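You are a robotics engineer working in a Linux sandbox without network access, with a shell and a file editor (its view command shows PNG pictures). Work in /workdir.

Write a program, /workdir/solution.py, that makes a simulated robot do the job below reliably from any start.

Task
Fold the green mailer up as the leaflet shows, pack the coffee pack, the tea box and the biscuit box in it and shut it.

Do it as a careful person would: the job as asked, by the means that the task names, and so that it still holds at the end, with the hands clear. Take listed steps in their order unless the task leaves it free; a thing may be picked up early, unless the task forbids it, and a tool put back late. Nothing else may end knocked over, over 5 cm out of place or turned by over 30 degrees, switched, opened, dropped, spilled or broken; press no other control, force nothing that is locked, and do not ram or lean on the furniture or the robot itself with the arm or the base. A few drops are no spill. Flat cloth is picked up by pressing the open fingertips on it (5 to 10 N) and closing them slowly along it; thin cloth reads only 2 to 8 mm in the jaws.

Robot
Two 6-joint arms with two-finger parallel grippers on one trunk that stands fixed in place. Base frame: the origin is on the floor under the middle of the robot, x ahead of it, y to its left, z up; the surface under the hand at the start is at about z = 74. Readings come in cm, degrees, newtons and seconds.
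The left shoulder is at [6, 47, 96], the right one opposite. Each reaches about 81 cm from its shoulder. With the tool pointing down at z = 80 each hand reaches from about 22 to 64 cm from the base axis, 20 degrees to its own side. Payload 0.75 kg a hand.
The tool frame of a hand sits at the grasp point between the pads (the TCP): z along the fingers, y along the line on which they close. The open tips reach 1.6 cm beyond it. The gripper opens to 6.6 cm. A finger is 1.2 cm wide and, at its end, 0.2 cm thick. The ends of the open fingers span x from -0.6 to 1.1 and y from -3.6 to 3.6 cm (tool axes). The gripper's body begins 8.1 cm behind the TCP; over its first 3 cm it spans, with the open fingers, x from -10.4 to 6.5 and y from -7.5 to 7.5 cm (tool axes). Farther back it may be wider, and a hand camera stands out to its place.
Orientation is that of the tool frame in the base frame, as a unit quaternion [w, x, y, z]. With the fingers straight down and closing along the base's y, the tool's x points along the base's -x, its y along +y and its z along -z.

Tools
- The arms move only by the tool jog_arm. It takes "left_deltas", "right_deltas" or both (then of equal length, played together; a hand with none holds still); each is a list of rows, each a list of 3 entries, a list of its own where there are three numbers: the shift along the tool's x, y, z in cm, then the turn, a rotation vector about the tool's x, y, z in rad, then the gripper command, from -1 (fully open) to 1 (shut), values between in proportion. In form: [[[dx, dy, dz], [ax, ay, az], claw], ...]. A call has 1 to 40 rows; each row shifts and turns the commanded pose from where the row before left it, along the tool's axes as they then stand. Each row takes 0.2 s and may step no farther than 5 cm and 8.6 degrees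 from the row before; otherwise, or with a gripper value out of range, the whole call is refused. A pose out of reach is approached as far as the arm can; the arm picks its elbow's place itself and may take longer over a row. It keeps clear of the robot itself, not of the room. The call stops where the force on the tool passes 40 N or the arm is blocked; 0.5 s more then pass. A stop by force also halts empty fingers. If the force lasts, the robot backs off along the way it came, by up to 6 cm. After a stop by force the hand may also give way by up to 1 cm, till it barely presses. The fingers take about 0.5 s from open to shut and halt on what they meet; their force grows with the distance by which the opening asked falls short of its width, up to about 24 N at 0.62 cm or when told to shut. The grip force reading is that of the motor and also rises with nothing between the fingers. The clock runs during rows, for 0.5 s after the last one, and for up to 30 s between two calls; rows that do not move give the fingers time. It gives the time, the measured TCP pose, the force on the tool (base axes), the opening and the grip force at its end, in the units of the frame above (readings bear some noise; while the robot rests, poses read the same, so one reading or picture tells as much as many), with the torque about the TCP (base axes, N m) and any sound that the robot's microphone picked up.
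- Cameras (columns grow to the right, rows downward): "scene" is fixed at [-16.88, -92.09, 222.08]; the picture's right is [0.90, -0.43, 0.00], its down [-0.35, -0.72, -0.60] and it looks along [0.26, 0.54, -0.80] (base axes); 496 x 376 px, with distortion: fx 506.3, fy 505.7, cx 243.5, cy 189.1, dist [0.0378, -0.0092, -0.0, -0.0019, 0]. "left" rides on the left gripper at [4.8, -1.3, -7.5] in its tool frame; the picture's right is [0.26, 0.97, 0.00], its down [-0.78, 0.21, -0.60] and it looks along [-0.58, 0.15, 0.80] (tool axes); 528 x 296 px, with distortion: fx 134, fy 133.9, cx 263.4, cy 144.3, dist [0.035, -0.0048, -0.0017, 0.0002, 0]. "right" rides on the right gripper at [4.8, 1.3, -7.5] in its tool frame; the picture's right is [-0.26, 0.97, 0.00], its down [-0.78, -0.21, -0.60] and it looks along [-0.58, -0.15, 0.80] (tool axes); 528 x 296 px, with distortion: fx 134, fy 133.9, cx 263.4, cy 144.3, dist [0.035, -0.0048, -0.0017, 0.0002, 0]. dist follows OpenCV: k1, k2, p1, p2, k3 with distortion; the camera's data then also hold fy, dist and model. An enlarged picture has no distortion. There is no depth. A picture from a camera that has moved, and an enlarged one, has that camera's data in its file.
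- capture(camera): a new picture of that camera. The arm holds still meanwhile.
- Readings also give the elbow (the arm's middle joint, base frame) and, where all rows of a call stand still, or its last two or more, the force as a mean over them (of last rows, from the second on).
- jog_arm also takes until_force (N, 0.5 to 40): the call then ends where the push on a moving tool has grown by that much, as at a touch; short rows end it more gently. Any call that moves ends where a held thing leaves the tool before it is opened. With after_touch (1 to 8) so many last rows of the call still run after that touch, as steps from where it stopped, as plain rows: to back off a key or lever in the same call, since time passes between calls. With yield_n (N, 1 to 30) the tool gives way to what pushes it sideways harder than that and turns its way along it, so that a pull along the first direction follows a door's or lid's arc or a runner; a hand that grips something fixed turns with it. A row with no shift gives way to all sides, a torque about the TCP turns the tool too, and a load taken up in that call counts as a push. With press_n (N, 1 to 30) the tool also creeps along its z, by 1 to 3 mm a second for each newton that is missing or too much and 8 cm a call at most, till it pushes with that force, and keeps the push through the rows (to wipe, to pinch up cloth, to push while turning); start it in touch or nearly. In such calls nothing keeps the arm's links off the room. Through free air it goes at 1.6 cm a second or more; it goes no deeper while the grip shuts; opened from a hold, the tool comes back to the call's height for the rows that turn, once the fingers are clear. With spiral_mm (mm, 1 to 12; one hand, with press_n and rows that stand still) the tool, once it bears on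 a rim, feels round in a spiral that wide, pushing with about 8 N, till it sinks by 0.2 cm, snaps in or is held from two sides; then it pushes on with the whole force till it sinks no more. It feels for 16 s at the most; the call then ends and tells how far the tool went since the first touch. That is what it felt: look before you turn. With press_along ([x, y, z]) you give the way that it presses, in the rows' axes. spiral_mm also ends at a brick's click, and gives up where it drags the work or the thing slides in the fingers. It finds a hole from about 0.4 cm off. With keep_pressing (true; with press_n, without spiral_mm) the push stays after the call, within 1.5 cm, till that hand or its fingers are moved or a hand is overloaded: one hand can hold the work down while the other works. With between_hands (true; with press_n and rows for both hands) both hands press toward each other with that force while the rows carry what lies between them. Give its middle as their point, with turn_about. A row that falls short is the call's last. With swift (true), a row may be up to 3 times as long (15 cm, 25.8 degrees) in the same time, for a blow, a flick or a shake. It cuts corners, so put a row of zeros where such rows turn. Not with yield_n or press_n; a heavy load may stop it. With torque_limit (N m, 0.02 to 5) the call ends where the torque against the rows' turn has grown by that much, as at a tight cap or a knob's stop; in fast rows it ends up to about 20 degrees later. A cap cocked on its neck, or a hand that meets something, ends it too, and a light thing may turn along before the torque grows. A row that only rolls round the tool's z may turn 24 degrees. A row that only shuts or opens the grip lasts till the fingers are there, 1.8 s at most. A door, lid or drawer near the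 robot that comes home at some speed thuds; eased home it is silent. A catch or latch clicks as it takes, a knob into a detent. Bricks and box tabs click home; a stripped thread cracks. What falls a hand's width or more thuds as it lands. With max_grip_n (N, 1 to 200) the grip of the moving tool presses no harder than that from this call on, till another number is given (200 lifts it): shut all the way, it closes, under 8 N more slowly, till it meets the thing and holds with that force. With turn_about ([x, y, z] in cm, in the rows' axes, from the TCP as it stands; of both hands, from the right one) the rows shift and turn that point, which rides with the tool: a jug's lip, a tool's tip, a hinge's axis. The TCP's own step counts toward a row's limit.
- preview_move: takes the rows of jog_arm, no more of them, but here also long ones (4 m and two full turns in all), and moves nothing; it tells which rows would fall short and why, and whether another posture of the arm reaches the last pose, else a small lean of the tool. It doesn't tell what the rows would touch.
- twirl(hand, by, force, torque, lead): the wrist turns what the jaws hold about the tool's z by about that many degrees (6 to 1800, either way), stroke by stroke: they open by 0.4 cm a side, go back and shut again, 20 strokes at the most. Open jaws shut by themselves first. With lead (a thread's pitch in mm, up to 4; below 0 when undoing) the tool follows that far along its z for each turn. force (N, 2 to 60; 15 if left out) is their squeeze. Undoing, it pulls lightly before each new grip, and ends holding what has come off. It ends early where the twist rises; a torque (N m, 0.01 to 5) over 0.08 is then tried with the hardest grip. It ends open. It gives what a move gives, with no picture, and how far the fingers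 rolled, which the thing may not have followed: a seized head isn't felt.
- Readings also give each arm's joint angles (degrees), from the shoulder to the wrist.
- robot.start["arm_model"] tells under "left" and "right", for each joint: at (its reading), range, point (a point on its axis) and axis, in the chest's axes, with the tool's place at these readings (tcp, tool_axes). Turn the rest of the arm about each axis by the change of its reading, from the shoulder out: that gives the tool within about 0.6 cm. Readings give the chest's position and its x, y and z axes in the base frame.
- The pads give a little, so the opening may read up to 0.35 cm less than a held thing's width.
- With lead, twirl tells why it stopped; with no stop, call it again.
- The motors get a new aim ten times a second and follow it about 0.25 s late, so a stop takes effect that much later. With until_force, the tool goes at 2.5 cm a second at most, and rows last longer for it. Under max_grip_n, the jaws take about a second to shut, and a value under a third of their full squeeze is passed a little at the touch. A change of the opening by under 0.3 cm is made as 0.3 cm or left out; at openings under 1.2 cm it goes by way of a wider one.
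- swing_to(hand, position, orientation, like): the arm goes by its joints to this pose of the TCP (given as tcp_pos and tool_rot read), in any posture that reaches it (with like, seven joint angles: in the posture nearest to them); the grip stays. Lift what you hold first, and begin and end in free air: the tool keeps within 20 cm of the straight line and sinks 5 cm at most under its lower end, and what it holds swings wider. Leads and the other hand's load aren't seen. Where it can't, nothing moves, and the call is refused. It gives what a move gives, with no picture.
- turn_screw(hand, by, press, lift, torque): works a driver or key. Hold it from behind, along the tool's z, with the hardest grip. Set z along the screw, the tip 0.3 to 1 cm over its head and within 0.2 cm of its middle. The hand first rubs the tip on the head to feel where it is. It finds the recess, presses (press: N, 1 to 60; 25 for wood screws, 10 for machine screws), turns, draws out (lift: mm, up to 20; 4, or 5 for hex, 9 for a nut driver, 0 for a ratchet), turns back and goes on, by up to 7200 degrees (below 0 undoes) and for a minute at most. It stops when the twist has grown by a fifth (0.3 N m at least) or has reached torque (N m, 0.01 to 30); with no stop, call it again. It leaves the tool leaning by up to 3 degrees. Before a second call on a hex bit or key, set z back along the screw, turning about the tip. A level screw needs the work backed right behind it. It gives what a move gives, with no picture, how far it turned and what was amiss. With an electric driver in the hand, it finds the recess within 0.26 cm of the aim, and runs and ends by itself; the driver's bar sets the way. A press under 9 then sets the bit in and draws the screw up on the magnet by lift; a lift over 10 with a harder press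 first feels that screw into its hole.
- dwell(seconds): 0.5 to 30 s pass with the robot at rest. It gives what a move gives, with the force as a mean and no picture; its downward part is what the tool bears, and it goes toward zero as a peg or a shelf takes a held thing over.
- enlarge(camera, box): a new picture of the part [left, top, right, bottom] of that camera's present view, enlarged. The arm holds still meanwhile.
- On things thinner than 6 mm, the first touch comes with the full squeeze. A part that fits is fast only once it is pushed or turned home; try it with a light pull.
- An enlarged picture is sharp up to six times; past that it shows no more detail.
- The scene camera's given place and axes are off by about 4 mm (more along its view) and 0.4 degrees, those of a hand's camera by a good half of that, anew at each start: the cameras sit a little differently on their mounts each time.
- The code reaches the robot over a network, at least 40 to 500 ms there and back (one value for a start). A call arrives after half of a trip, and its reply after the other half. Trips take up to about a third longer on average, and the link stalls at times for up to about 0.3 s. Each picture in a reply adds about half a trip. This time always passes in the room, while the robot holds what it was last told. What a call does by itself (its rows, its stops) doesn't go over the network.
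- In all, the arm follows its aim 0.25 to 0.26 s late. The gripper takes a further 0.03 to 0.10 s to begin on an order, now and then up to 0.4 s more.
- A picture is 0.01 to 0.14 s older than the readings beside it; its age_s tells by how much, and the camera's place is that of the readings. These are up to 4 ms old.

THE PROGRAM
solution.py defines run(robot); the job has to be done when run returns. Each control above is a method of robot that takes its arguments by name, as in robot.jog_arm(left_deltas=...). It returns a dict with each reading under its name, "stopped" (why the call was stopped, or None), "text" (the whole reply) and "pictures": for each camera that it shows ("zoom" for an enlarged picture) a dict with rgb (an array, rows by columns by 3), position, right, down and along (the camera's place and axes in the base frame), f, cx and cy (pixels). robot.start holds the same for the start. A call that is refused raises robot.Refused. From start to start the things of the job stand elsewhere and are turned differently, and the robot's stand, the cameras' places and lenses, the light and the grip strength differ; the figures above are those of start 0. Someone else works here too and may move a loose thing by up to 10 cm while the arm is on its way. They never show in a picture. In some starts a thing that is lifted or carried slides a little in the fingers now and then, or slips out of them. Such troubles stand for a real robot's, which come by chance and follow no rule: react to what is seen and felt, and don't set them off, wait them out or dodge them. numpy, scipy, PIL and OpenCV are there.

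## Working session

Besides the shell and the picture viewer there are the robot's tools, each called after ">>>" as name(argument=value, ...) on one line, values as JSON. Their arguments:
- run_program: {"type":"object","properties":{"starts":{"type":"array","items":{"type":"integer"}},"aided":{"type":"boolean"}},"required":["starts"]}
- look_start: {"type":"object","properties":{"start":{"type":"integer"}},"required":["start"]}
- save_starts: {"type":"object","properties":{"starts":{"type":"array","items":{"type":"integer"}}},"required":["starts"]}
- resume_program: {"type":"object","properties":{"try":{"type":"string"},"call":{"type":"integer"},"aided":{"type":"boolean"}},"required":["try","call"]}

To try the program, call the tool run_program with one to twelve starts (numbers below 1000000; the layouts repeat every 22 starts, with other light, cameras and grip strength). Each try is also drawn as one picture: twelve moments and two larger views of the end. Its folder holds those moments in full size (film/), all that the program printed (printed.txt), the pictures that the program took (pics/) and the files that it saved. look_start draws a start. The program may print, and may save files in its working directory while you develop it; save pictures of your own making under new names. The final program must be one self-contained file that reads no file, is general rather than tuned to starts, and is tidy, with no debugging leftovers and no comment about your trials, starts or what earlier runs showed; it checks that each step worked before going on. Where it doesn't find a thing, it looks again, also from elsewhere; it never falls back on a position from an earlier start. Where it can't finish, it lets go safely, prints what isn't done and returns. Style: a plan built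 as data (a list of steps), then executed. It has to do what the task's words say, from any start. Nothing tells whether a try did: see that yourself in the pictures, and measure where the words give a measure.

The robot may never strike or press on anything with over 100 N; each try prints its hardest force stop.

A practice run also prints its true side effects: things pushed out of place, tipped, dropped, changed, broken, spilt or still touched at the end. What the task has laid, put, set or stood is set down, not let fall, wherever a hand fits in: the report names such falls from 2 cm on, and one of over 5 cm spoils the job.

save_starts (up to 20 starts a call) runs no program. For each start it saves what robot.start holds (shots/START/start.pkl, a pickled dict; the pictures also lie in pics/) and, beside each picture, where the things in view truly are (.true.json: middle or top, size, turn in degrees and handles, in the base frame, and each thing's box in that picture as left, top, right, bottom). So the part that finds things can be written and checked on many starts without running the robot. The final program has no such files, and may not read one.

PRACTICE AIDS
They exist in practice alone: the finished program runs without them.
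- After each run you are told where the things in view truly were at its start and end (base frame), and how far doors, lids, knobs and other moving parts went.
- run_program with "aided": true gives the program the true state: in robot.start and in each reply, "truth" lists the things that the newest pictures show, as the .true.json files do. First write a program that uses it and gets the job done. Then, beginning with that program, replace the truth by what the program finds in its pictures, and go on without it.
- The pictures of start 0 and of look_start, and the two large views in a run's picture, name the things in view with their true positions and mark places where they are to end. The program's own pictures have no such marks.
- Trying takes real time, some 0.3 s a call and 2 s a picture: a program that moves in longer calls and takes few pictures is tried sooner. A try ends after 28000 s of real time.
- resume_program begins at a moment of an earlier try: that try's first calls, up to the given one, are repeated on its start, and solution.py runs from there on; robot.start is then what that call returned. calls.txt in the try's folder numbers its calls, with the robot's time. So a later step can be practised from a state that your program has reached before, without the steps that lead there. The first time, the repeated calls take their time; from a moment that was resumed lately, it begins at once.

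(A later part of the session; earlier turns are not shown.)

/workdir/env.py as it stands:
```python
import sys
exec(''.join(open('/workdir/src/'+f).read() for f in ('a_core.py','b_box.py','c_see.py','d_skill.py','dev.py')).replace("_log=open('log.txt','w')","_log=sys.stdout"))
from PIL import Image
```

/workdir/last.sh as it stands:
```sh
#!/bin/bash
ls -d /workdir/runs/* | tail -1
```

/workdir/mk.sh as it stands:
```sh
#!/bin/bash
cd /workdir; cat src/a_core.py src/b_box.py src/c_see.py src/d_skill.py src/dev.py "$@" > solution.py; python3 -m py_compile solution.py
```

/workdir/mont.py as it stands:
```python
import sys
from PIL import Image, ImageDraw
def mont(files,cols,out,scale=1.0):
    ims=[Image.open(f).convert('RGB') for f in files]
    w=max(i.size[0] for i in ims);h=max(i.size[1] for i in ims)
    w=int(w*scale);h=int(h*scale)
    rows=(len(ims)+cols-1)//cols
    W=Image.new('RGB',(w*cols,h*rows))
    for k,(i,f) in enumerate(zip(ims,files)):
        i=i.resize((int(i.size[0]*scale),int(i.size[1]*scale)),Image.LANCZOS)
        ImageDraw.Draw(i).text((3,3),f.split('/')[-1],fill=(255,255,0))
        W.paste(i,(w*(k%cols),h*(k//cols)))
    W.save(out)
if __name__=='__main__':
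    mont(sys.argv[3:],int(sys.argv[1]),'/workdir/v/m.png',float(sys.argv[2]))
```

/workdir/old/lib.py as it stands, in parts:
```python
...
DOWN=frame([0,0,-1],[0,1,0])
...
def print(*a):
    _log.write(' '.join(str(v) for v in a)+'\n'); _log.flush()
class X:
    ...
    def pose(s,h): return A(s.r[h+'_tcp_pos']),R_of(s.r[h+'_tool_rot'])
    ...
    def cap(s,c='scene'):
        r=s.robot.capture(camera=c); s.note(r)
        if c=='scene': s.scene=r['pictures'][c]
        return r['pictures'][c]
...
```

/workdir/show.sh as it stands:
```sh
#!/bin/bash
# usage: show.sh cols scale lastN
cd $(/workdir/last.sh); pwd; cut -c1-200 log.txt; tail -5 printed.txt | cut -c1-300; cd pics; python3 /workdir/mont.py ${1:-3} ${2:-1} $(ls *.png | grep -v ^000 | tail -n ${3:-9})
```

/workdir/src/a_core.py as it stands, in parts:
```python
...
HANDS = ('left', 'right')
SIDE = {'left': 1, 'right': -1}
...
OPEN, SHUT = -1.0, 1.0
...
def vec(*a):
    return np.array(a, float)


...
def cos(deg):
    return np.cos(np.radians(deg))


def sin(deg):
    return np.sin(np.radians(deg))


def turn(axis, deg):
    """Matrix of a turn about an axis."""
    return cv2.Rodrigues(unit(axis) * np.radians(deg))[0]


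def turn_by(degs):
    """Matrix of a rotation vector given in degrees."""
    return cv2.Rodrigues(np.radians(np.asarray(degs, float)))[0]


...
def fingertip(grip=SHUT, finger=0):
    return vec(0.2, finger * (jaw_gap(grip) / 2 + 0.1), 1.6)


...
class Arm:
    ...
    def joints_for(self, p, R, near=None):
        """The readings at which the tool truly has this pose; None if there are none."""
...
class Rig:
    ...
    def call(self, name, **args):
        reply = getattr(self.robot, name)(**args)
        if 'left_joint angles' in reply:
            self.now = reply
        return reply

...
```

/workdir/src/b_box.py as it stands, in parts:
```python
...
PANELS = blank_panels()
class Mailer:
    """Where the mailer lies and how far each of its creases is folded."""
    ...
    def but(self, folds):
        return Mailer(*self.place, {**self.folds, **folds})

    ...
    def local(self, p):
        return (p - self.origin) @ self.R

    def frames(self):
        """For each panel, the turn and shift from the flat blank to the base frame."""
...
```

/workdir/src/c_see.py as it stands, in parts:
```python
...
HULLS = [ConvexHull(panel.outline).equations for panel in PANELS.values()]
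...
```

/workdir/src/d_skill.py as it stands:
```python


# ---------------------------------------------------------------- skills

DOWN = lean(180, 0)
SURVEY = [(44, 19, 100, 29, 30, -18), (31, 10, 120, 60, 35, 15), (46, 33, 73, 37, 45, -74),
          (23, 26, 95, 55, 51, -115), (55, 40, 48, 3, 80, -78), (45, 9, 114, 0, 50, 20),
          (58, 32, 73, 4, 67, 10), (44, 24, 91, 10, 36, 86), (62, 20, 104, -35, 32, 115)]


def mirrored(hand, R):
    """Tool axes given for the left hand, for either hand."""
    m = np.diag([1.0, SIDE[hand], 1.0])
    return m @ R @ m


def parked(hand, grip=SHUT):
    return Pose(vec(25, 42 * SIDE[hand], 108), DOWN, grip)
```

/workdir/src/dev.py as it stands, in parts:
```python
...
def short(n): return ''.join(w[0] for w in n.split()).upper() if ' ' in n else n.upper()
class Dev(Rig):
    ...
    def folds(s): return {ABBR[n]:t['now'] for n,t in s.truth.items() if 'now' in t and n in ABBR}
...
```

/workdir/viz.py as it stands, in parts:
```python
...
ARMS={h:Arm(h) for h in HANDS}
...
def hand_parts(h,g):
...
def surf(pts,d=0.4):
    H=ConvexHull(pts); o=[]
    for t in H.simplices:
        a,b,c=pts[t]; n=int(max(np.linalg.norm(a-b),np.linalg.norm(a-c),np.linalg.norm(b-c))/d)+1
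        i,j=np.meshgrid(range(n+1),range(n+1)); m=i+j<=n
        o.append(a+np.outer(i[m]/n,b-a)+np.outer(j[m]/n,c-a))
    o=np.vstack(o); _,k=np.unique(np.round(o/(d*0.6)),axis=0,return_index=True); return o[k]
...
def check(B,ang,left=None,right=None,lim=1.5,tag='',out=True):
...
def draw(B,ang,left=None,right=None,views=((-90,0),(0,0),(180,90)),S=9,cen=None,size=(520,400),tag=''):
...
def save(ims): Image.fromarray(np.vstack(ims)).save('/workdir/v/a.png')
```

View /workdir/v/m.png

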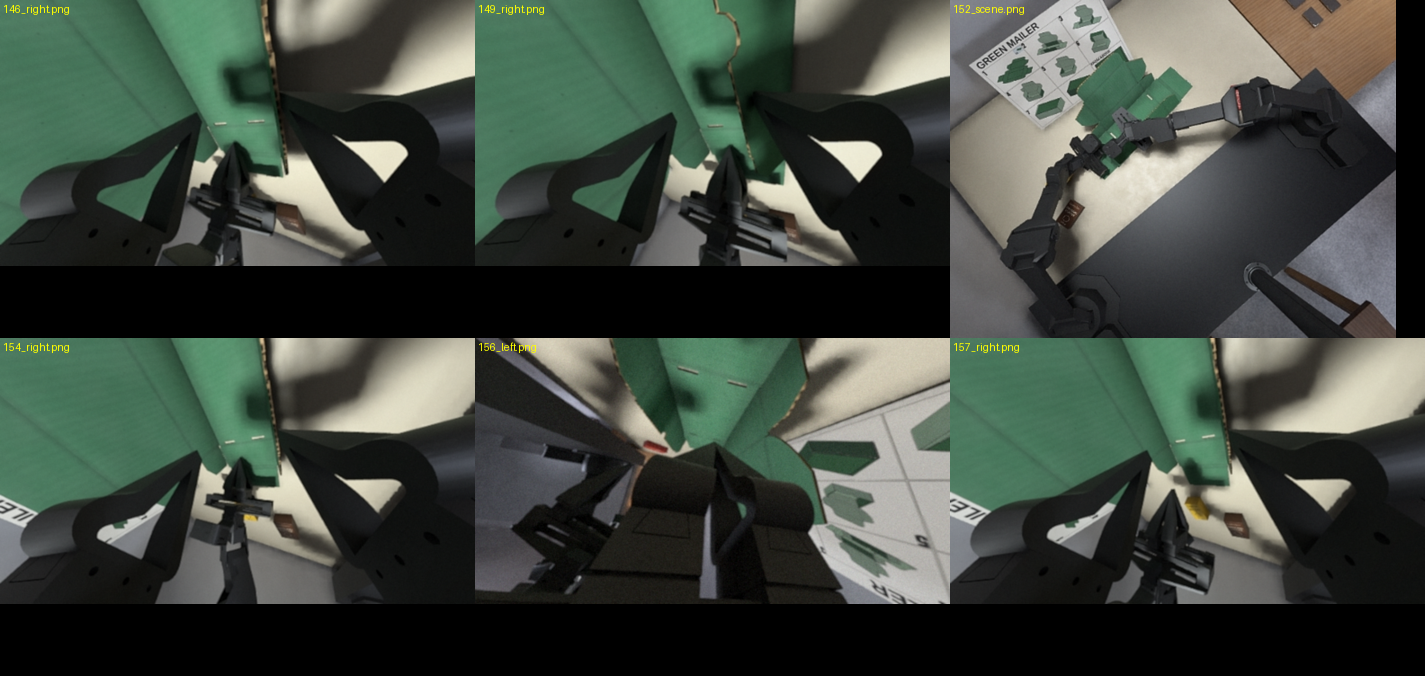

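```bash
cd /workdir && sed -n 86,100p runs/025_start5/calls.txt | cut -c1-150; cat > e.py <<'EOF'
def main(x):
    print(x.robot.start['time'], list(x.robot.start['pictures']))
    for i in range(4):
        for c in ('scene','left','right'): x.cap(c)
        print(x.now['time'],{k:v for k,v in x.folds().items() if k in('back wall','lid','right wing')}, 'green mailer back wall' in x.seen)
        x.call('dwell',seconds=8)
EOF
./mk.sh lib.py e.py
```

```text
86 191.3 s dwell
87 191.4 s capture
88 194.7 s jog_arm
89 196.0 s jog_arm
90 196.0 s capture
91 198.5 s jog_arm
92 198.6 s capture
93 198.8 s capture
94 201.1 s jog_arm
95 203.4 s jog_arm
96 207.6 s jog_arm
97 209.5 s jog_arm
98 209.6 s capture
99 209.8 s capture
100 211.6 s jog_arm
```

>>> resume_program(try="025_start5", call=91, aided=true)

```text
start 5: the program ran to its end; ended at 235 s after 16 calls; force stops 0; side effects: none; picture: runs/027_start5/film.png
truly, at the start (base frame, cm): green mailer middle [28.8, 5.4, 74.1], turned -80.0 degrees; coffee pack middle [33.4, 35.1, 75.6], turned -163.0 degrees; green mailer inside top [29.2, 5.5, 74.3], turned -80.0 degrees; tea box middle [45.6, 30.5, 75.5], turned -164.0 degrees; biscuit box middle [27.5, -37.1, 75.3], turned -123.0 degrees; green mailer right outer wall middle [31.1, -7.9, 74.1], turned to 0.0 degrees (shut 90.0, open 0.0); green mailer right back ear middle [40.0, -5.6, 74.1], turned to 0.0 degrees (shut 90.0, open 0.0); green mailer right wall top middle [31.7, -11.3, 74.1], turned to 0.0 degrees (shut 90.0, open 0.0); green mailer right inner wall middle [32.3, -14.7, 74.1], turned to 0.0 degrees (shut 90.0, open 0.0); green mailer right front ear middle [22.0, -8.7, 74.1], turned to -0.0 degrees (shut 90.0, open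 0.0); green mailer back wall middle [38.0, 7.0, 74.1], turned to -0.0 degrees (shut 90.0, open 0.0); green mailer right lid wing middle [49.1, -2.8, 74.1], turned to 0.0 degrees (shut 90.0, open 0.0); green mailer front wall middle [19.7, 3.9, 74.1], turned to 0.0 degrees (shut 90.0, open 0.0); green mailer left back ear middle [35.7, 19.5, 74.1], turned to 0.0 degrees (shut 90.0, open 0.0); green mailer lid middle [47.0, 8.5, 74.1], turned to -0.0 degrees (shut 90.0, open 0.0); green mailer left inner wall middle [25.4, 25.5, 74.1], turned to 0.0 degrees (shut 90.0, open 0.0)
truly, at the end (base frame, cm): green mailer middle [29.7, -2.3, 74.1], turned -87.0 degrees; coffee pack middle [33.4, 35.1, 75.6], turned -163.0 degrees; green mailer inside top [30.1, -2.3, 74.3], turned -87.0 degrees; tea box middle [45.6, 30.5, 75.5], turned -164.0 degrees; biscuit box middle [27.5, -37.1, 75.3], turned -123.0 degrees; green mailer right lid wing middle [37.8, -13.3, 86.5], turned to 22.2 degrees (shut 90.0, open 0.0); green mailer left lid wing middle [37.5, 9.6, 86.3], turned to 0.2 degrees (shut 90.0, open 0.0); green mailer left back ear middle [35.9, 10.7, 77.1], turned to -1.0 degrees (shut 90.0, open 0.0); green mailer left inner wall middle [28.8, 18.1, 74.1], turned to 0.1 degrees (shut 90.0, open 0.0); green mailer right back ear middle [37.1, -14.7, 77.1], turned to -1.0 degrees (shut 90.0, open 0.0); green mailer left wall top middle [28.9, 14.6, 74.2], turned to -0.1 degrees (shut 90.0, open 0.0); green mailer left outer wall middle [29.1, 11.2, 74.2], turned to 0.0 degrees (shut 90.0, open 0.0); green mailer right inner wall middle [30.7, -22.7, 74.2], turned to -0.0 degrees (shut 90.0, open 0.0); green mailer right wall top middle [30.6, -19.3, 74.2], turned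 to -0.0 degrees (shut 90.0, open 0.0); green mailer right outer wall middle [30.4, -15.8, 74.2], turned to 0.0 degrees (shut 90.0, open 0.0); green mailer lid middle [38.1, -1.9, 86.2], turned to 1.3 degrees (shut 90.0, open 0.0)
truly, parts that move: green mailer right outer wall turns from 90 (shut) to 0 (open) degrees: 0 at the start, 0 to 0.1 on the way, 0 at the end; green mailer right back ear turns from 90 (shut) to 0 (open) degrees: 0 at the start, -4.1 to 0 on the way, -1 at the end; green mailer right wall top turns from 90 (shut) to 0 (open) degrees: 0 at the start, 0 to 0 on the way, -0 at the end; green mailer right inner wall turns from 90 (shut) to 0 (open) degrees: 0 at the start, 0 to 0 on the way, -0 at the end; green mailer right front ear turns from 90 (shut) to 0 (open) degrees: -0 at the start, -0 to -0 on the way, 0 at the end; green mailer back wall turns from 90 (shut) to 0 (open) degrees: -0 at the start, -0 to 83.6 on the way, 79.3 at the end; green mailer right lid wing turns from 90 (shut) to 0 (open) degrees: 0 at the start, 0 to 48.4 on the way, 22.2 at the end; green mailer front wall turns from 90 (shut) to 0 (open) degrees: 0 at the start, 0 to 1.3 on the way, 1.3 at the end
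```

```bash
cd /workdir && ./show.sh 3 0.9 3
```

```text
/workdir/runs/027_start5
198.5 []
198.5 {'right wing': 22.2, 'lid': 1.3} False
207.6 {'right wing': 22.2, 'lid': 1.3} False
216.6 {'right wing': 22.2, 'lid': 1.3} False
225.6 {'right wing': 22.2, 'lid': 1.3} False
```

```bash
cd /workdir && cat >> lib.py <<'EOF'
def earpose(m,h,end,phi,r=4.3,hh=3.6,gap=0.9,dw=0):
    """end: -1 front, 1 back"""
    s=SIDE[h]; a=m.folds['front wall' if end<0 else 'back wall']
    up,inw=vec(end*cos(a),0,sin(a)),vec(-end*sin(a),0,cos(a))
    e,n=s*Y*cos(phi)+inw*sin(phi),inw*cos(phi)-s*Y*sin(phi)
    tip=vec(end*6.15,s*10,.15)+up*hh+e*r-n*gap+Z*dw
    base=turn(Z,180)@DOWN
    if end<0: tu,tv=0,np.interp(phi,[0,150],[25,15])
    else: tu,tv=np.interp(phi,[60,130],[0,-18]),np.interp(phi,[60,150],[45,22])
    R=turn_by([-s*tv,tu,0])@base
    return m.pose(tip,R)
EOF
cat > t2.py <<'EOF'
exec(open('viz.py').read()); exec(open('lib.py').read())
for a in ARMS.values(): a.LOW=a.LOW-100; a.HIGH=a.HIGH+100
ims=[]
for bw in (72,80):
 m=Mailer(41,-4,0,{'back wall':bw,'lid':2,'right wing':22,'front wall':bw})
 for end,n in ((-1,'right front ear'),(1,'right back ear')):
  for phi in (-15,30,60,90,120,155):
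    f={n:max(phi,0)}
    if end>0: f['right front ear']=90
    P=earpose(m,'right',end,phi)
    if bw==80 or end>0: check(m,f,None,P,tag=f'{bw} {end} {phi}',lim=2.5)
    if bw==80 and end>0 and phi in(-15,155): ims.append(draw(m,f,None,P))
save(ims)
EOF
python3 t2.py
```

```text
72 1 -15 r:q=[ 17.  44.  92.  63.  49. 152.]; r.fing+-RBE 0.0; r.fing--RBE -0.0; r.rail-RW 1.2
72 1 30 r:q=[ 18.  38. 101.  66.  47. 148.]; r.fing+-RBE 0.1; r.fing--RBE -0.1; r.rail-RW 1.9
72 1 60 r:q=[ 21.  36. 104.  68.  45. 148.]; r.fing+-RBE 0.5; r.fing--RBE 0.3; r.fing--RW 1.9
72 1 90 r:q=[ 28.  31. 108.  66.  31. 153.]; r.fing+-RBE 0.7; r.fing--RBE 0.6; r.cam-RW 2.3
72 1 120 r:q=[ 36.  30. 108.  51.  18. 170.]; r.fing+-RBE 0.5; r.fing--RBE 0.4; r.cam-RW 0.7
72 1 155 r:q=[  41.   34.   99.   14.   20. -151.]; r.fing+-BW 2.0; r.fing+-RBE 0.3; r.fing--BW 2.0; r.fing--RBE 0.3; r.cam-LID 2.3; r.cam-RW 0.3
80 -1 -15 r:q=[ 37.  21. 126.  49.  26. 174.]; r.fing+-RFE 0.5; r.fing--RFE 0.4
80 -1 30 r:q=[  35.   23.  119.   39.   31. -178.]; r.fing+-RFE 0.1; r.fing--RFE -0.1
80 -1 60 r:q=[  36.   25.  112.   32.   34. -170.]; r.fing+-RFE 0.5; r.fing--RFE 0.1
80 -1 90 r:q=[  38.   28.  106.   25.   37. -161.]; r.fing+-RFE 0.8; r.fing--RFE 0.4; r.cam-RW 2.2
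80 -1 120 r:q=[  41.   30.  102.   21.   39. -154.]; r.fing+-RFE 0.5; r.fing--RFE -0.0; r.cam-RW 2.3
80 -1 155 r:q=[  45.   31.   99.   17.   40. -147.]; r.fing+-FW 1.2; r.fing+-RFE 0.1; r.fing--FW 1.3; r.fing--RFE -0.1
80 1 -15 r:q=[ 18.  42.  93.  63.  49. 152.]; r.fing+-RBE 0.2; r.fing--RBE 0.3; r.rail-RW 1.2
80 1 30 r:q=[ 19.  38. 102.  67.  47. 147.]; r.fing+-RBE 0.2; r.fing--RBE -0.1; r.rail-RW 1.4
80 1 60 r:q=[ 21.  36. 106.  70.  45. 146.]; r.fing+-RBE 0.5; r.fing--RBE 0.3; r.fing--RW 1.7; r.rail-RW 1.3
80 1 90 r:q=[ 29.  31. 110.  68.  30. 150.]; r.fing+-RBE 0.7; r.fing--RBE 0.6; r.fing--RW 1.9; r.rail-RW 2.2; r.cam-RW 2.2
80 1 120 r:q=[ 37.  30. 109.  54.  17. 168.]; r.fing+-RFE 1.6; r.fing+-RBE 0.5; r.fing--RFE 1.6; r.fing--RBE 0.4; r.cam-RW -0.1
80 1 155 r:q=[  41.   33.  100.   14.   19. -151.]; r.fing+-BW 1.9; r.fing+-LID 2.4; r.fing+-RFE 2.1; r.fing+-RBE 0.3; r.fing+-RW 1.9; r.fing--BW 2.0; r.fing--LID 2.4; r.fing--RBE 0.2; r.rail-RW 1.9; r.cam-LID 1.1; r.cam-RW -0.1
```

```bash
cd /workdir && cat > plan.py <<'EOF'
exec(open('/workdir/viz.py').read()); exec(open('/workdir/lib.py').read())
_h={}
def cloud(h,g):
    k=(h,round(g,2))
    if k not in _h:
        P=hand_parts(h,g); pts=[];lab=[]
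        for n,v in P.items():
            c=surf(v,0.6 if n.startswith('f') else 1.1); pts.append(c); lab+=[n]*len(c)
        _h[k]=np.vstack(pts),np.array(lab)
    return _h[k]
def pdist(frames,pts,names):
    o={}
    for (n,(R,t)),H in zip(frames.items(),HULLS):
        if n not in names: continue
        l=(pts-t)@R; e=np.maximum((l[:,:2]@H[:,:2].T+H[:,2]).max(1),0); o[n]=np.hypot(e,l[:,2]-.15)-.15
    return o
def clear(m,h,P,touch=(),other=None,tiprad=2.0,frames=None,near=None):
    """min clearance; finger points within tiprad of the tip are ignored for the panels in touch"""
    q=ARMS[h].joints_for(P.p,P.R,near)
    if q is None: return -9,'reach',None
    c,lab=cloud(h,P.grip); pts=P.p+c@P.R.T; frames=frames or m.frames()
    fin=np.char.startswith(lab,'f'); tip=c[:,2]>1.6-tiprad
    best=(9,'')
    names=[n for n in PANELS if abs(frames[n][0][2,2])<0.9999]
    for n,d in pdist(frames,pts,names).items():
        if n in touch: d=np.where(fin,9,d)
        else: d=np.where(tip,d+1,d)
        i=d.argmin()
        if d[i]<best[0]: best=(d[i],lab[i]+'-'+short(n))
    for d,n in ((np.where(fin,9,pts[:,2]-74.3),'table'),(np.linalg.norm(np.maximum(0,np.stack([pts[:,0]-17.2,pts[:,2]-84.2],1)),axis=1)-2.5,'plate'),((62+(pts[:,2]-74)*.68-pts[:,0])*.83-1,'leaflet')):
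        i=d.argmin()
        if d[i]<best[0]: best=(d[i],lab[i]+'-'+n)
    if other is not None:
        d=other.query(pts,distance_upper_bound=8)[0]-1.5; i=d.argmin()
        if d[i]<best[0]: best=(d[i],lab[i]+'-other')
    a=ARMS[h]; mg=np.minimum(q-a.LOW,a.HIGH-q).min()/5
    if mg<best[0]: best=(mg,'joint')
    if abs(q[4])/6<best[0]: best=(abs(q[4])/6,'singular')
    return best[0],best[1],q
def tree(h,P): c,_=cloud(h,P.grip); return cKDTree(P.p+c@P.R.T)
def tilt(tu,tv,roll):
    """wrist displaced toward (tu,tv) degrees; roll = azimuth to which the block points when upright"""
    return turn_by([-tv,tu,0])@turn(Z,roll)@DOWN
def scan(keys,h,grip=SHUT,finger=0,rolls=range(-180,180,30),tus=range(-48,49,12),tvs=range(-48,49,12),cap=2.5,top=6,other=None):
    """keys: list of (m,tip,touch); best constant-roll paths"""
    T=[(a,b) for a in tus for b in tvs if np.hypot(a,b)<=58]; T=np.array(T,float); out=[]
    D=np.linalg.norm(T[:,None]-T[None],axis=2)
    FR=[k[0].frames() for k in keys]
    for roll in rolls:
        S=[[clear(m,h,m.pose(tip,tilt(a,b,roll),grip,finger),touch,other,frames=fr) for a,b in T] for (m,tip,touch),fr in zip(keys,FR)]
        C=np.array([[(cap-min(s[0],cap))**2*10 for s in r] for r in S])+0.002*np.linalg.norm(T,axis=1)
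        acc=C[0]; back=[]
        for c in C[1:]:
            M=acc[None]+0.004*D**2; back.append(M.argmin(1)); acc=M.min(1)+c
        i=acc.argmin(); path=[i]
        for b in back[::-1]: path.append(b[path[-1]])
        path=path[::-1]
        out.append((acc.min(),roll,[(tuple(T[i].astype(int).tolist()),round(float(S[k][i][0]),1),S[k][i][1]) for k,i in enumerate(path)]))
    for o in sorted(out,key=lambda o:o[0])[:top]: print(f'{o[0]:.1f} roll',o[1],' '.join(f'{t}{c}{w if c<cap else ""}' for t,c,w in o[2]))
EOF
cat > t2.py <<'EOF'
exec(open('plan.py').read())
m=Mailer(41,-4,0,{'back wall':78,'lid':2,'right wing':22,'front wall':76})
for end,n in ((-1,'right front ear'),(1,'right back ear')):
    keys=[]
    for phi in (-20,30,90,125,155):
        f={n:max(phi,0)}
        if end>0: f['right front ear']=90
        P=earpose(m,'right',end,phi); keys.append((m.but(f),m.local(P.p+P.R@fingertip()),(n,)))
    print(n); scan(keys,'right',tvs=range(-54,19,9),tus=range(-36,37,12),top=4)
EOF
time python3 t2.py
```

```text
right front ear
1.4 roll -90 (0, -9)2.4fing+-FW (0, -9)3.0 (0, 0)2.4rail-RW (0, 0)3.1 (12, 0)2.4fing--FW
1.5 roll 90 (0, -18)2.7 (0, -9)2.5 (0, 0)2.5 (0, 0)3.1 (12, 0)2.4fing+-FW
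2.3 roll 150 (12, -27)2.9 (12, -18)3.6 (12, -18)3.1 (12, -9)2.3cam-RW (24, -9)2.3cam-RW
2.7 roll -60 (0, -18)2.6 (0, -18)3.9 (0, -18)2.7 (0, -18)2.8 (12, -18)2.1fing--FW
right back ear
12.8 roll 150 (-12, -54)2.2rail-table (-12, -45)2.2rail-RW (-12, -18)2.3fing--RW (-12, 18)2.2rail-LID (-24, 9)2.3d405-FW
15.3 roll -150 (0, -54)2.7 (-12, -45)2.7 (-24, -36)2.1fing--RFE (-24, 9)2.2fing+-RFE (-36, 18)2.2rail-FW
16.7 roll -180 (0, -54)2.5 (0, -54)3.3 (-12, -54)2.9 (-12, -54)2.0fing--RFE (-24, 0)2.2cam-RW
16.7 roll 60 (-12, -54)2.8 (-24, -45)2.7 (-24, -36)2.4fing+-RFE (-24, 9)2.1fing+-RFE (-24, 0)1.8rail-LID
real	0m27.429s
user	0m27.571s
sys	0m0.056s
```

```bash
cd /workdir && cat >> plan.py <<'EOF'
def trace(h,items,other=None,tag=''):
    """items: (label,m,Pose,touch)"""
    q=None;o=[];Q=[]
    for l,m,P,touch in items:
        c,w,q1=clear(m,h,P,touch,other,near=q)
        o.append(f'{l}:{c:.1f}'+(w if c<2.5 else ''))
        if q1 is not None: q=q1; Q.append(q)
    Q=np.array(Q); print(tag,' '.join(o)); print('   q',Q.min(0).round(),Q.max(0).round(),'step',np.abs(np.diff(Q,axis=0)).max(0).round())
EOF
python3 - <<'EOF'
s=open('/workdir/lib.py').read()
a=s.index("    base=turn(Z,180)@DOWN"); 
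s=s[:a]+'''    if end<0: R=tilt(np.interp(phi,[120,155],[0,8]),6*np.interp(phi,[30,90],[1,0]),90)
    else: R=tilt(np.interp(phi,[-20,30,120,155],[-8,-12,-14,-22]),np.interp(phi,[-20,30,90,125],[50,45,18,-10]),-150)
    return m.pose(tip,mirrored(h,R))
def tilt(tu,tv,roll):
    """wrist displaced toward (tu,tv) degrees; roll = azimuth to which the block points when upright"""
    return turn_by([-tv,tu,0])@turn(Z,roll)@DOWN
'''
open('/workdir/lib.py','w').write(s)
EOF
cat > t2.py <<'EOF'
exec(open('plan.py').read())
for place in ((41,-4,0),(44,0,8),(38,0,-8)):
 m=Mailer(*place,{'back wall':78,'lid':2,'right wing':22,'front wall':76})
 for h in HANDS:
  for end,n in ((1,h+' back ear'),(-1,h+' front ear')):
    I=[]
    for phi in range(-20,161,20):
        f={n:max(phi,0)}
        if end<0: f[h+' back ear']=90
        I.append((phi,m.but(f),earpose(m,h,end,phi),(n,)))
    trace(h,I,tag=n)
EOF
python3 t2.py
```

```text
left back ear -20:-9.0reach 0:0.5joint 20:1.0joint 40:-9.0reach 60:-9.0reach 80:-9.0reach 100:-9.0reach 120:-9.0reach 140:2.3joint 160:1.7joint
   q [ 28.  39.  46.  82. -72.  93.] [ 57.  60. 101. 158.  36. 169.] step [ 27.  17.  50.  73. 104.  74.]
left front ear -20:2.1fing--FW 0:2.7 20:2.7 40:2.6 60:2.8 80:3.1 100:2.8 120:3.0 140:2.8 160:1.9fing+-FW
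   q [ 49.  32.  58.   0.  44. 137.] [ 54.  52. 100.   7.  75. 143.] step [2. 4. 7. 4. 6. 2.]
right back ear -20:1.7joint 0:2.3joint 20:2.2rail-RW 40:1.5rail-RW 60:-9.0reach 80:-9.0reach 100:-9.0reach 120:-9.0reach 140:3.0 160:2.1fing--BW
   q [ 17.  32.  76.  79. -58.  95.] [ 52.  45. 112. 155.  45. 164.] step [28. 11. 34. 75. 89. 69.]
right front ear -20:2.1fing+-FW 0:2.7 20:2.7 40:2.6 60:2.8 80:2.3rail-RW 100:2.6 120:3.0 140:2.8 160:1.9fing--FW
   q [ 42.  23.  82.   0.  37. 127.] [ 48.  40. 115.   7.  64. 137.] step [2. 3. 5. 4. 5. 3.]
left back ear -20:1.4joint 0:2.0joint 20:2.6 40:0.7joint 60:-9.0reach 80:-9.0reach 100:-9.0reach 120:1.3joint 140:2.5joint 160:2.1fing+-BW
   q [ 22.  33.  54.  87. -70.  95.] [ 53.  56. 109. 163.  37. 168.] step [21. 15. 43. 76. 88. 73.]
left front ear -20:2.1fing--FW 0:2.7 20:2.7 40:2.6 60:2.8 80:3.1 100:2.8 120:3.0 140:2.8 160:1.9fing+-FW
   q [ 46.  29.  65.   0.  42. 141.] [ 51.  48. 104.   7.  71. 147.] step [2. 3. 7. 4. 5. 2.]
right back ear -20:-9.0reach 0:-9.0reach 20:-9.0reach 40:-9.0reach 60:0.9rail-RW 80:1.7fing--RW 100:1.0cam-RW 120:2.0cam-RW 140:3.0 160:2.1fing--BW
   q [  30.   38.   55.  -25.   34. -164.] [ 52.  55.  91.  46.  64. -96.] step [ 7.  9. 17. 24. 19. 24.]
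right front ear -20:2.1fing+-FW 0:2.7 20:2.7 40:2.6 60:2.8 80:2.3rail-RW 100:2.6 120:3.0 140:2.8 160:1.9fing--FW
   q [ 41.  31.  61.   0.  45. 119.] [ 47.  50. 101.   7.  75. 128.] step [2. 4. 6. 3. 6. 3.]
left back ear -20:0.5joint 0:1.1joint 20:1.7joint 40:0.6joint 60:-9.0reach 80:-9.0reach 100:-9.0reach 120:-9.0reach 140:-9.0reach 160:-9.0reach
   q [ 23.  35.  91.  73.  34. 164.] [ 28.  45. 105.  78.  47. 169.] step [3. 4. 6. 4. 6. 5.]
left front ear -20:2.1fing--FW 0:2.7 20:2.7 40:2.6 60:2.8 80:3.1 100:2.8 120:3.0 140:2.8 160:1.9fing+-FW
   q [ 46.  26.  76.   0.  39. 124.] [ 52.  43. 111.   7.  67. 133.] step [2. 3. 5. 4. 6. 3.]
right back ear -20:2.5fing--RW 0:2.4rail-RW 20:2.2rail-RW 40:1.5rail-RW 60:0.9rail-RW 80:-9.0reach 100:-9.0reach 120:-9.0reach 140:-9.0reach 160:2.1fing--BW
   q [  26.   26.   69. -110.  -36.  -72.] [ 58.  48. 121. -27.  66.  12.] step [18. 23. 49. 83. 77. 84.]
right front ear -20:0.5rail-plate 0:1.6rail-plate 20:2.7 40:2.6 60:2.8 80:2.3rail-RW 100:2.6 120:3.0 140:2.8 160:1.9fing--FW
   q [ 52.  24.  79.   0.  37. 147.] [ 57.  41. 113.   8.  64. 152.] step [2. 3. 6. 5. 5. 3.]
```

```bash
cd /workdir && for r in 150 125; do sed -i -E "s/\[50,45,18,-10\]\),-?[0-9]+\)/[50,45,18,-10]),$r)/" lib.py; python3 t2.py | grep -A1 back | grep -v '^--'; echo; done
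```

```text
left back ear -20:2.4fing+-LW 0:2.6 20:3.2 40:3.0 60:1.7cam-LW 80:-9.0reach 100:-9.0reach 120:-9.0reach 140:-9.0reach 160:-9.0reach
   q [ 27.  35.  91.  48.  22. 107.] [ 38.  46. 102.  85.  40. 147.] step [ 5.  3.  5. 29.  6. 31.]
right back ear -20:2.6 0:3.0 20:2.7 40:2.6 60:1.0cam-RW 80:-0.1cam-RW 100:-9.0reach 120:-9.0reach 140:-9.0reach 160:-9.0reach
   q [17. 28. 99. 29. 22. 97.] [ 35.  42. 112.  84.  45. 160.] step [ 6.  4.  5. 32.  8. 35.]
left back ear -20:2.4fing+-LW 0:2.6 20:3.2 40:3.0 60:1.7cam-LW 80:-9.0reach 100:-9.0reach 120:-9.0reach 140:-9.0reach 160:-9.0reach
   q [22. 31. 99. 53. 18. 99.] [ 35.  42. 109.  95.  37. 145.] step [ 5.  3.  5. 35.  7. 37.]
right back ear -20:2.6 0:3.0 20:2.7 40:2.6 60:1.0cam-RW 80:-0.1cam-RW 100:-9.0reach 120:-9.0reach 140:-9.0reach 160:-9.0reach
   q [ 20.  38.  73.  26.  33. 114.] [ 35.  54.  91.  67.  53. 158.] step [ 5.  4.  7. 21.  6. 22.]
left back ear -20:2.4fing+-LW 0:2.6 20:3.2 40:3.0 60:1.7cam-LW 80:1.3cam-LW 100:-9.0reach 120:-9.0reach 140:-9.0reach 160:-9.0reach
   q [ 23.  31.  91.  28.  26. 103.] [ 39.  46. 105.  78.  47. 158.] step [ 6.  4.  6. 27.  7. 29.]
right back ear -20:2.6 0:3.0 20:2.7 40:2.6 60:1.0cam-RW 80:-0.1cam-RW 100:-9.0reach 120:-9.0reach 140:-9.0reach 160:-9.0reach
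   q [  25.   26.  112. -170.  -36.  -97.] [ 45.  36. 122. -68. -12.  14.] step [ 6.  3.  6. 61. 10. 64.]

left back ear -20:1.1d405-table 0:1.8d405-table 20:2.4d405-table 40:2.4cam-LW 60:1.6cam-LW 80:2.5 100:-9.0reach 120:-9.0reach 140:-9.0reach 160:-9.0reach
   q [27. 35. 91. 17. 22. 82.] [ 43.  46. 102.  85.  40. 155.] step [ 5.  3.  6. 32.  6. 33.]
right back ear -20:1.1d405-table 0:1.8d405-table 20:2.4d405-table 40:1.7cam-RW 60:0.2cam-RW 80:1.4cam-RW 100:0.2rail-RW 120:-9.0reach 140:-9.0reach 160:-9.0reach
   q [17. 28. 99. -3. 22. 72.] [ 42.  42. 112.  84.  45. 169.] step [ 7.  4.  9. 32. 11. 35.]
left back ear -20:1.1d405-table 0:1.8d405-table 20:2.4d405-table 40:2.4cam-LW 60:1.6cam-LW 80:2.3joint 100:-9.0reach 120:-9.0reach 140:-9.0reach 160:-9.0reach
   q [22. 32. 99. 14. 18. 74.] [ 40.  42. 109.  95.  37. 161.] step [ 5.  3.  6. 39.  7. 41.]
right back ear -20:1.1d405-table 0:1.8d405-table 20:2.4d405-table 40:1.7cam-RW 60:0.2cam-RW 80:1.4cam-RW 100:0.2rail-RW 120:0.1joint 140:-9.0reach 160:-9.0reach
   q [ 20.  38.  64. -16.  34.  89.] [ 48.  54.  91.  67.  61. 172.] step [ 7.  8. 17. 24. 19. 25.]
left back ear -20:1.1d405-table 0:1.8d405-table 20:2.4d405-table 40:2.4cam-LW 60:1.6cam-LW 80:2.5 100:1.6rail-LW 120:-9.0reach 140:-9.0reach 160:-9.0reach
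   q [23. 31. 91. -1. 26. 78.] [ 46.  46. 105.  78.  47. 164.] step [ 7.  4.  8. 29.  9. 31.]
right back ear -20:1.1d405-table 0:1.8d405-table 20:2.4d405-table 40:1.7cam-RW 60:0.2cam-RW 80:0.1joint 100:-9.0reach 120:-9.0reach 140:-9.0reach 160:-9.0reach
   q [  25.   26.  112. -170.  -36. -122.] [ 45.  36. 122. -68. -12. -11.] step [ 6.  3.  6. 61. 10. 64.]
```

```bash
cd /workdir && cat >> plan.py <<'EOF'
def scan2(keys,h,grip=SHUT,finger=0,rolls=range(-180,180,30),tus=range(-36,37,12),tvs=range(-54,19,9),cap=2.5,top=4,other=None):
    T=np.array([(a,b,r) for a in tus for b in tvs for r in rolls if np.hypot(a,b)<=60],float)
    S=[];Q=[];C=[]
    for m,tip,touch in keys:
        fr=m.frames(); s=[clear(m,h,m.pose(tip,tilt(*t),grip,finger),touch,other,frames=fr) for t in T]; S.append(s)
        Q.append(np.array([e[2] if e[2] is not None else np.full(6,999.) for e in s])); C.append(np.array([(cap-min(e[0],cap))**2*10 for e in s]))
    acc=C[0]; back=[]
    for k in range(1,len(keys)):
        D=((Q[k][:,None,3:]-Q[k-1][None,:,3:])**2).sum(2); M=acc[None]+0.002*D; back.append(M.argmin(1)); acc=M.min(1)+C[k]
    done=[]
    for i in acc.argsort():
        if T[i][2] in done: continue
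        done.append(T[i][2]); path=[i]
        for b in back[::-1]: path.append(b[path[-1]])
        print(f'{acc[i]:.1f}',' '.join(f'{tuple(T[j].astype(int).tolist())}{S[k][j][0]:.1f}{S[k][j][1] if S[k][j][0]<cap else ""}' for k,j in enumerate(path[::-1])))
        if len(done)>=top: break
EOF
cat > t2.py <<'EOF'
exec(open('plan.py').read())
m=Mailer(41,-4,0,{'back wall':78,'lid':2,'right wing':22,'front wall':76})
end,n=1,'right back ear'
keys=[]
for phi in (-20,30,75,115,155):
    P=earpose(m,'right',end,phi); keys.append((m.but({n:max(phi,0)}),m.local(P.p+P.R@fingertip()),(n,)))
import sys
g,f=eval(sys.argv[1]); print(g,f); scan2(keys,'right',g,f,tvs=range(-58,19,8),tus=range(-36,13,8))
EOF
(python3 t2.py "SHUT,0" > o1.txt; ) & (python3 t2.py "OPEN,-1" > o2.txt; python3 t2.py "OPEN,1" >> o2.txt); wait; cat o1.txt o2.txt
```

```text
1.0 0
3.7 (-36, -42, 0)2.5rail-RW (-36, -42, -30)2.9 (-28, -42, -30)3.1 (-28, -42, -30)3.0 (-28, -42, -30)2.1fing+-RW
3.8 (-20, -50, 120)2.6 (-20, -42, 120)2.4fing--RW (-20, -34, 150)2.5fing--RW (-20, -34, 150)2.4singular (-36, -18, 150)2.2d405-FW
4.7 (-36, -42, 90)2.3fing--RW (-36, -42, 90)2.5 (-28, -34, 120)2.7 (-28, -10, 120)2.8 (-28, -10, 120)2.7
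5.3 (-36, -42, 90)2.3fing--RW (-28, -42, 90)2.7 (-28, -34, 90)2.7 (-28, -10, 90)2.6 (-28, -2, 90)2.6
-1.0 -1
5.9 (-20, -42, -180)2.0rail-table (-20, -42, -180)2.8 (-20, -34, -180)3.2 (-20, -34, -180)2.9 (-20, -34, 150)2.3fing--BW
8.9 (-12, -58, 60)2.6 (-12, -58, 30)3.5 (-20, -50, 0)3.4 (-28, -42, -30)2.9 (-36, -18, 0)2.3d405-RW
10.1 (-12, -58, 60)2.6 (-28, -50, 30)3.0 (-28, -42, 30)2.4cam-RFE (-28, -18, 30)2.2cam-FW (-28, -18, 30)2.0cam-FW
10.8 (-20, -42, -180)2.0rail-table (-28, -34, -180)2.6 (-28, -10, -180)2.3singular (-28, -2, -180)2.7 (-28, 6, -180)2.3cam-RW
-1.0 1
7.1 (-20, -50, 30)2.2rail-table (-20, -42, 30)2.5fing+-RW (-20, -42, 0)2.7 (-20, -42, 0)2.6 (-28, -34, -30)2.1cam-FW
11.9 (-20, -50, 30)2.2rail-table (-20, -42, 30)2.5fing+-RW (-20, -42, 0)2.7 (-20, -42, 0)2.6 (-28, -42, 0)1.6d405-RW
11.9 (-28, -50, 120)2.7 (-36, -42, 90)2.9 (-28, -42, 150)2.3fing--RW (-28, -18, 150)2.4cam-RW (-28, -18, -180)2.6
13.7 (-4, -50, 90)2.7 (4, -42, 120)2.3d405-RW (-20, -10, -150)2.3fing+-RW (-20, -10, -150)2.6 (-20, -10, -150)2.4fing+-BW
```

```bash
cd /workdir && python3 - <<'EOF'
import re
s=open('/workdir/lib.py').read()
s=re.sub(r"    else: R=tilt\(np.interp\(phi,\[-20,30,120,155\].*\n","    else: R=tilt(np.interp(phi,[-20,90],[-24,-27]),np.interp(phi,[-20,90],[48,42]),25)\n",s)
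open('/workdir/lib.py','w').write(s)
EOF
cat > t2.py <<'EOF'
exec(open('plan.py').read())
for place in ((43,0,0),(45,-3,6),(41,3,-6),(41,-3,-6)):
 m=Mailer(*place,{'back wall':78,'lid':2,'right wing':22,'front wall':76})
 for h in HANDS:
  for end,n in ((1,h+' back ear'),):
    I=[]
    for phi in range(-20,161,20):
        f={n:max(phi,0)}
        if end<0: f[h+' back ear']=90
        I.append((phi,m.but(f),earpose(m,h,end,phi),(n,)))
    trace(h,I,tag=n)
EOF
python3 t2.py
```

```text
left back ear -20:2.4rail-LW 0:3.0 20:3.5 40:3.9 60:4.1 80:3.9 100:3.5 120:3.3 140:2.5 160:1.3d405-LW
   q [ 25.  34. 101. -73. -32. 115.] [ 39.  42. 114. -49. -17. 133.] step [3. 2. 4. 5. 3. 5.]
right back ear -20:1.9rail-RW 0:2.9 20:3.4 40:3.5 60:3.1 80:2.9 100:3.0 120:3.0 140:2.6 160:1.5d405-RW
   q [ 25.  34. 101. -73. -32. 115.] [ 39.  42. 114. -49. -17. 133.] step [3. 2. 4. 5. 3. 5.]
left back ear -20:2.4rail-LW 0:3.0 20:3.5 40:3.7 60:3.4 80:2.9 100:2.5 120:2.2singular 140:1.9singular 160:1.3d405-LW
   q [ 29.  35.  96. -62. -26. 106.] [ 43.  43. 110. -31. -10. 129.] step [3. 2. 4. 7. 3. 7.]
right back ear -20:1.9rail-RW 0:2.9 20:3.4 40:3.5 60:3.1 80:2.9 100:3.0 120:3.0 140:2.6 160:1.5d405-RW
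   q [ 19.  36.  91.  88.  24. -50.] [ 32.  47. 108. 106.  38. -35.] step [3. 3. 5. 4. 3. 4.]
left back ear -20:2.4rail-LW 0:3.0 20:3.5 40:3.9 60:4.1 80:4.1 100:3.5 120:3.4 140:2.5 160:1.3d405-LW
   q [ 21.  32. 102. -83. -38. 119.] [ 35.  42. 117. -61. -23. 135.] step [3. 3. 4. 4. 2. 4.]
right back ear -20:1.9rail-RW 0:2.9 20:3.4 40:3.5 60:3.1 80:2.9 100:3.0 120:2.7 140:2.4singular 160:1.5d405-RW
   q [ 32.  32. 104. -49. -28.  92.] [ 47.  39. 118. -13. -13. 118.] step [3. 2. 4. 7. 3. 5.]
left back ear -20:2.4rail-LW 0:3.0 20:3.5 40:3.9 60:4.1 80:3.9 100:3.5 120:3.3 140:2.5 160:1.3d405-LW
   q [ 28.  36.  95. -82. -33. 125.] [ 42.  45. 109. -60. -17. 141.] step [3. 3. 5. 5. 3. 6.]
right back ear -20:1.9rail-RW 0:2.9 20:3.4 40:3.5 60:3.1 80:2.9 100:3.0 120:3.0 140:2.6 160:1.5d405-RW
   q [ 24.  29. 114. -55. -33.  97.] [ 40.  36. 126. -24. -19. 116.] step [3. 2. 4. 6. 2. 4.]
```

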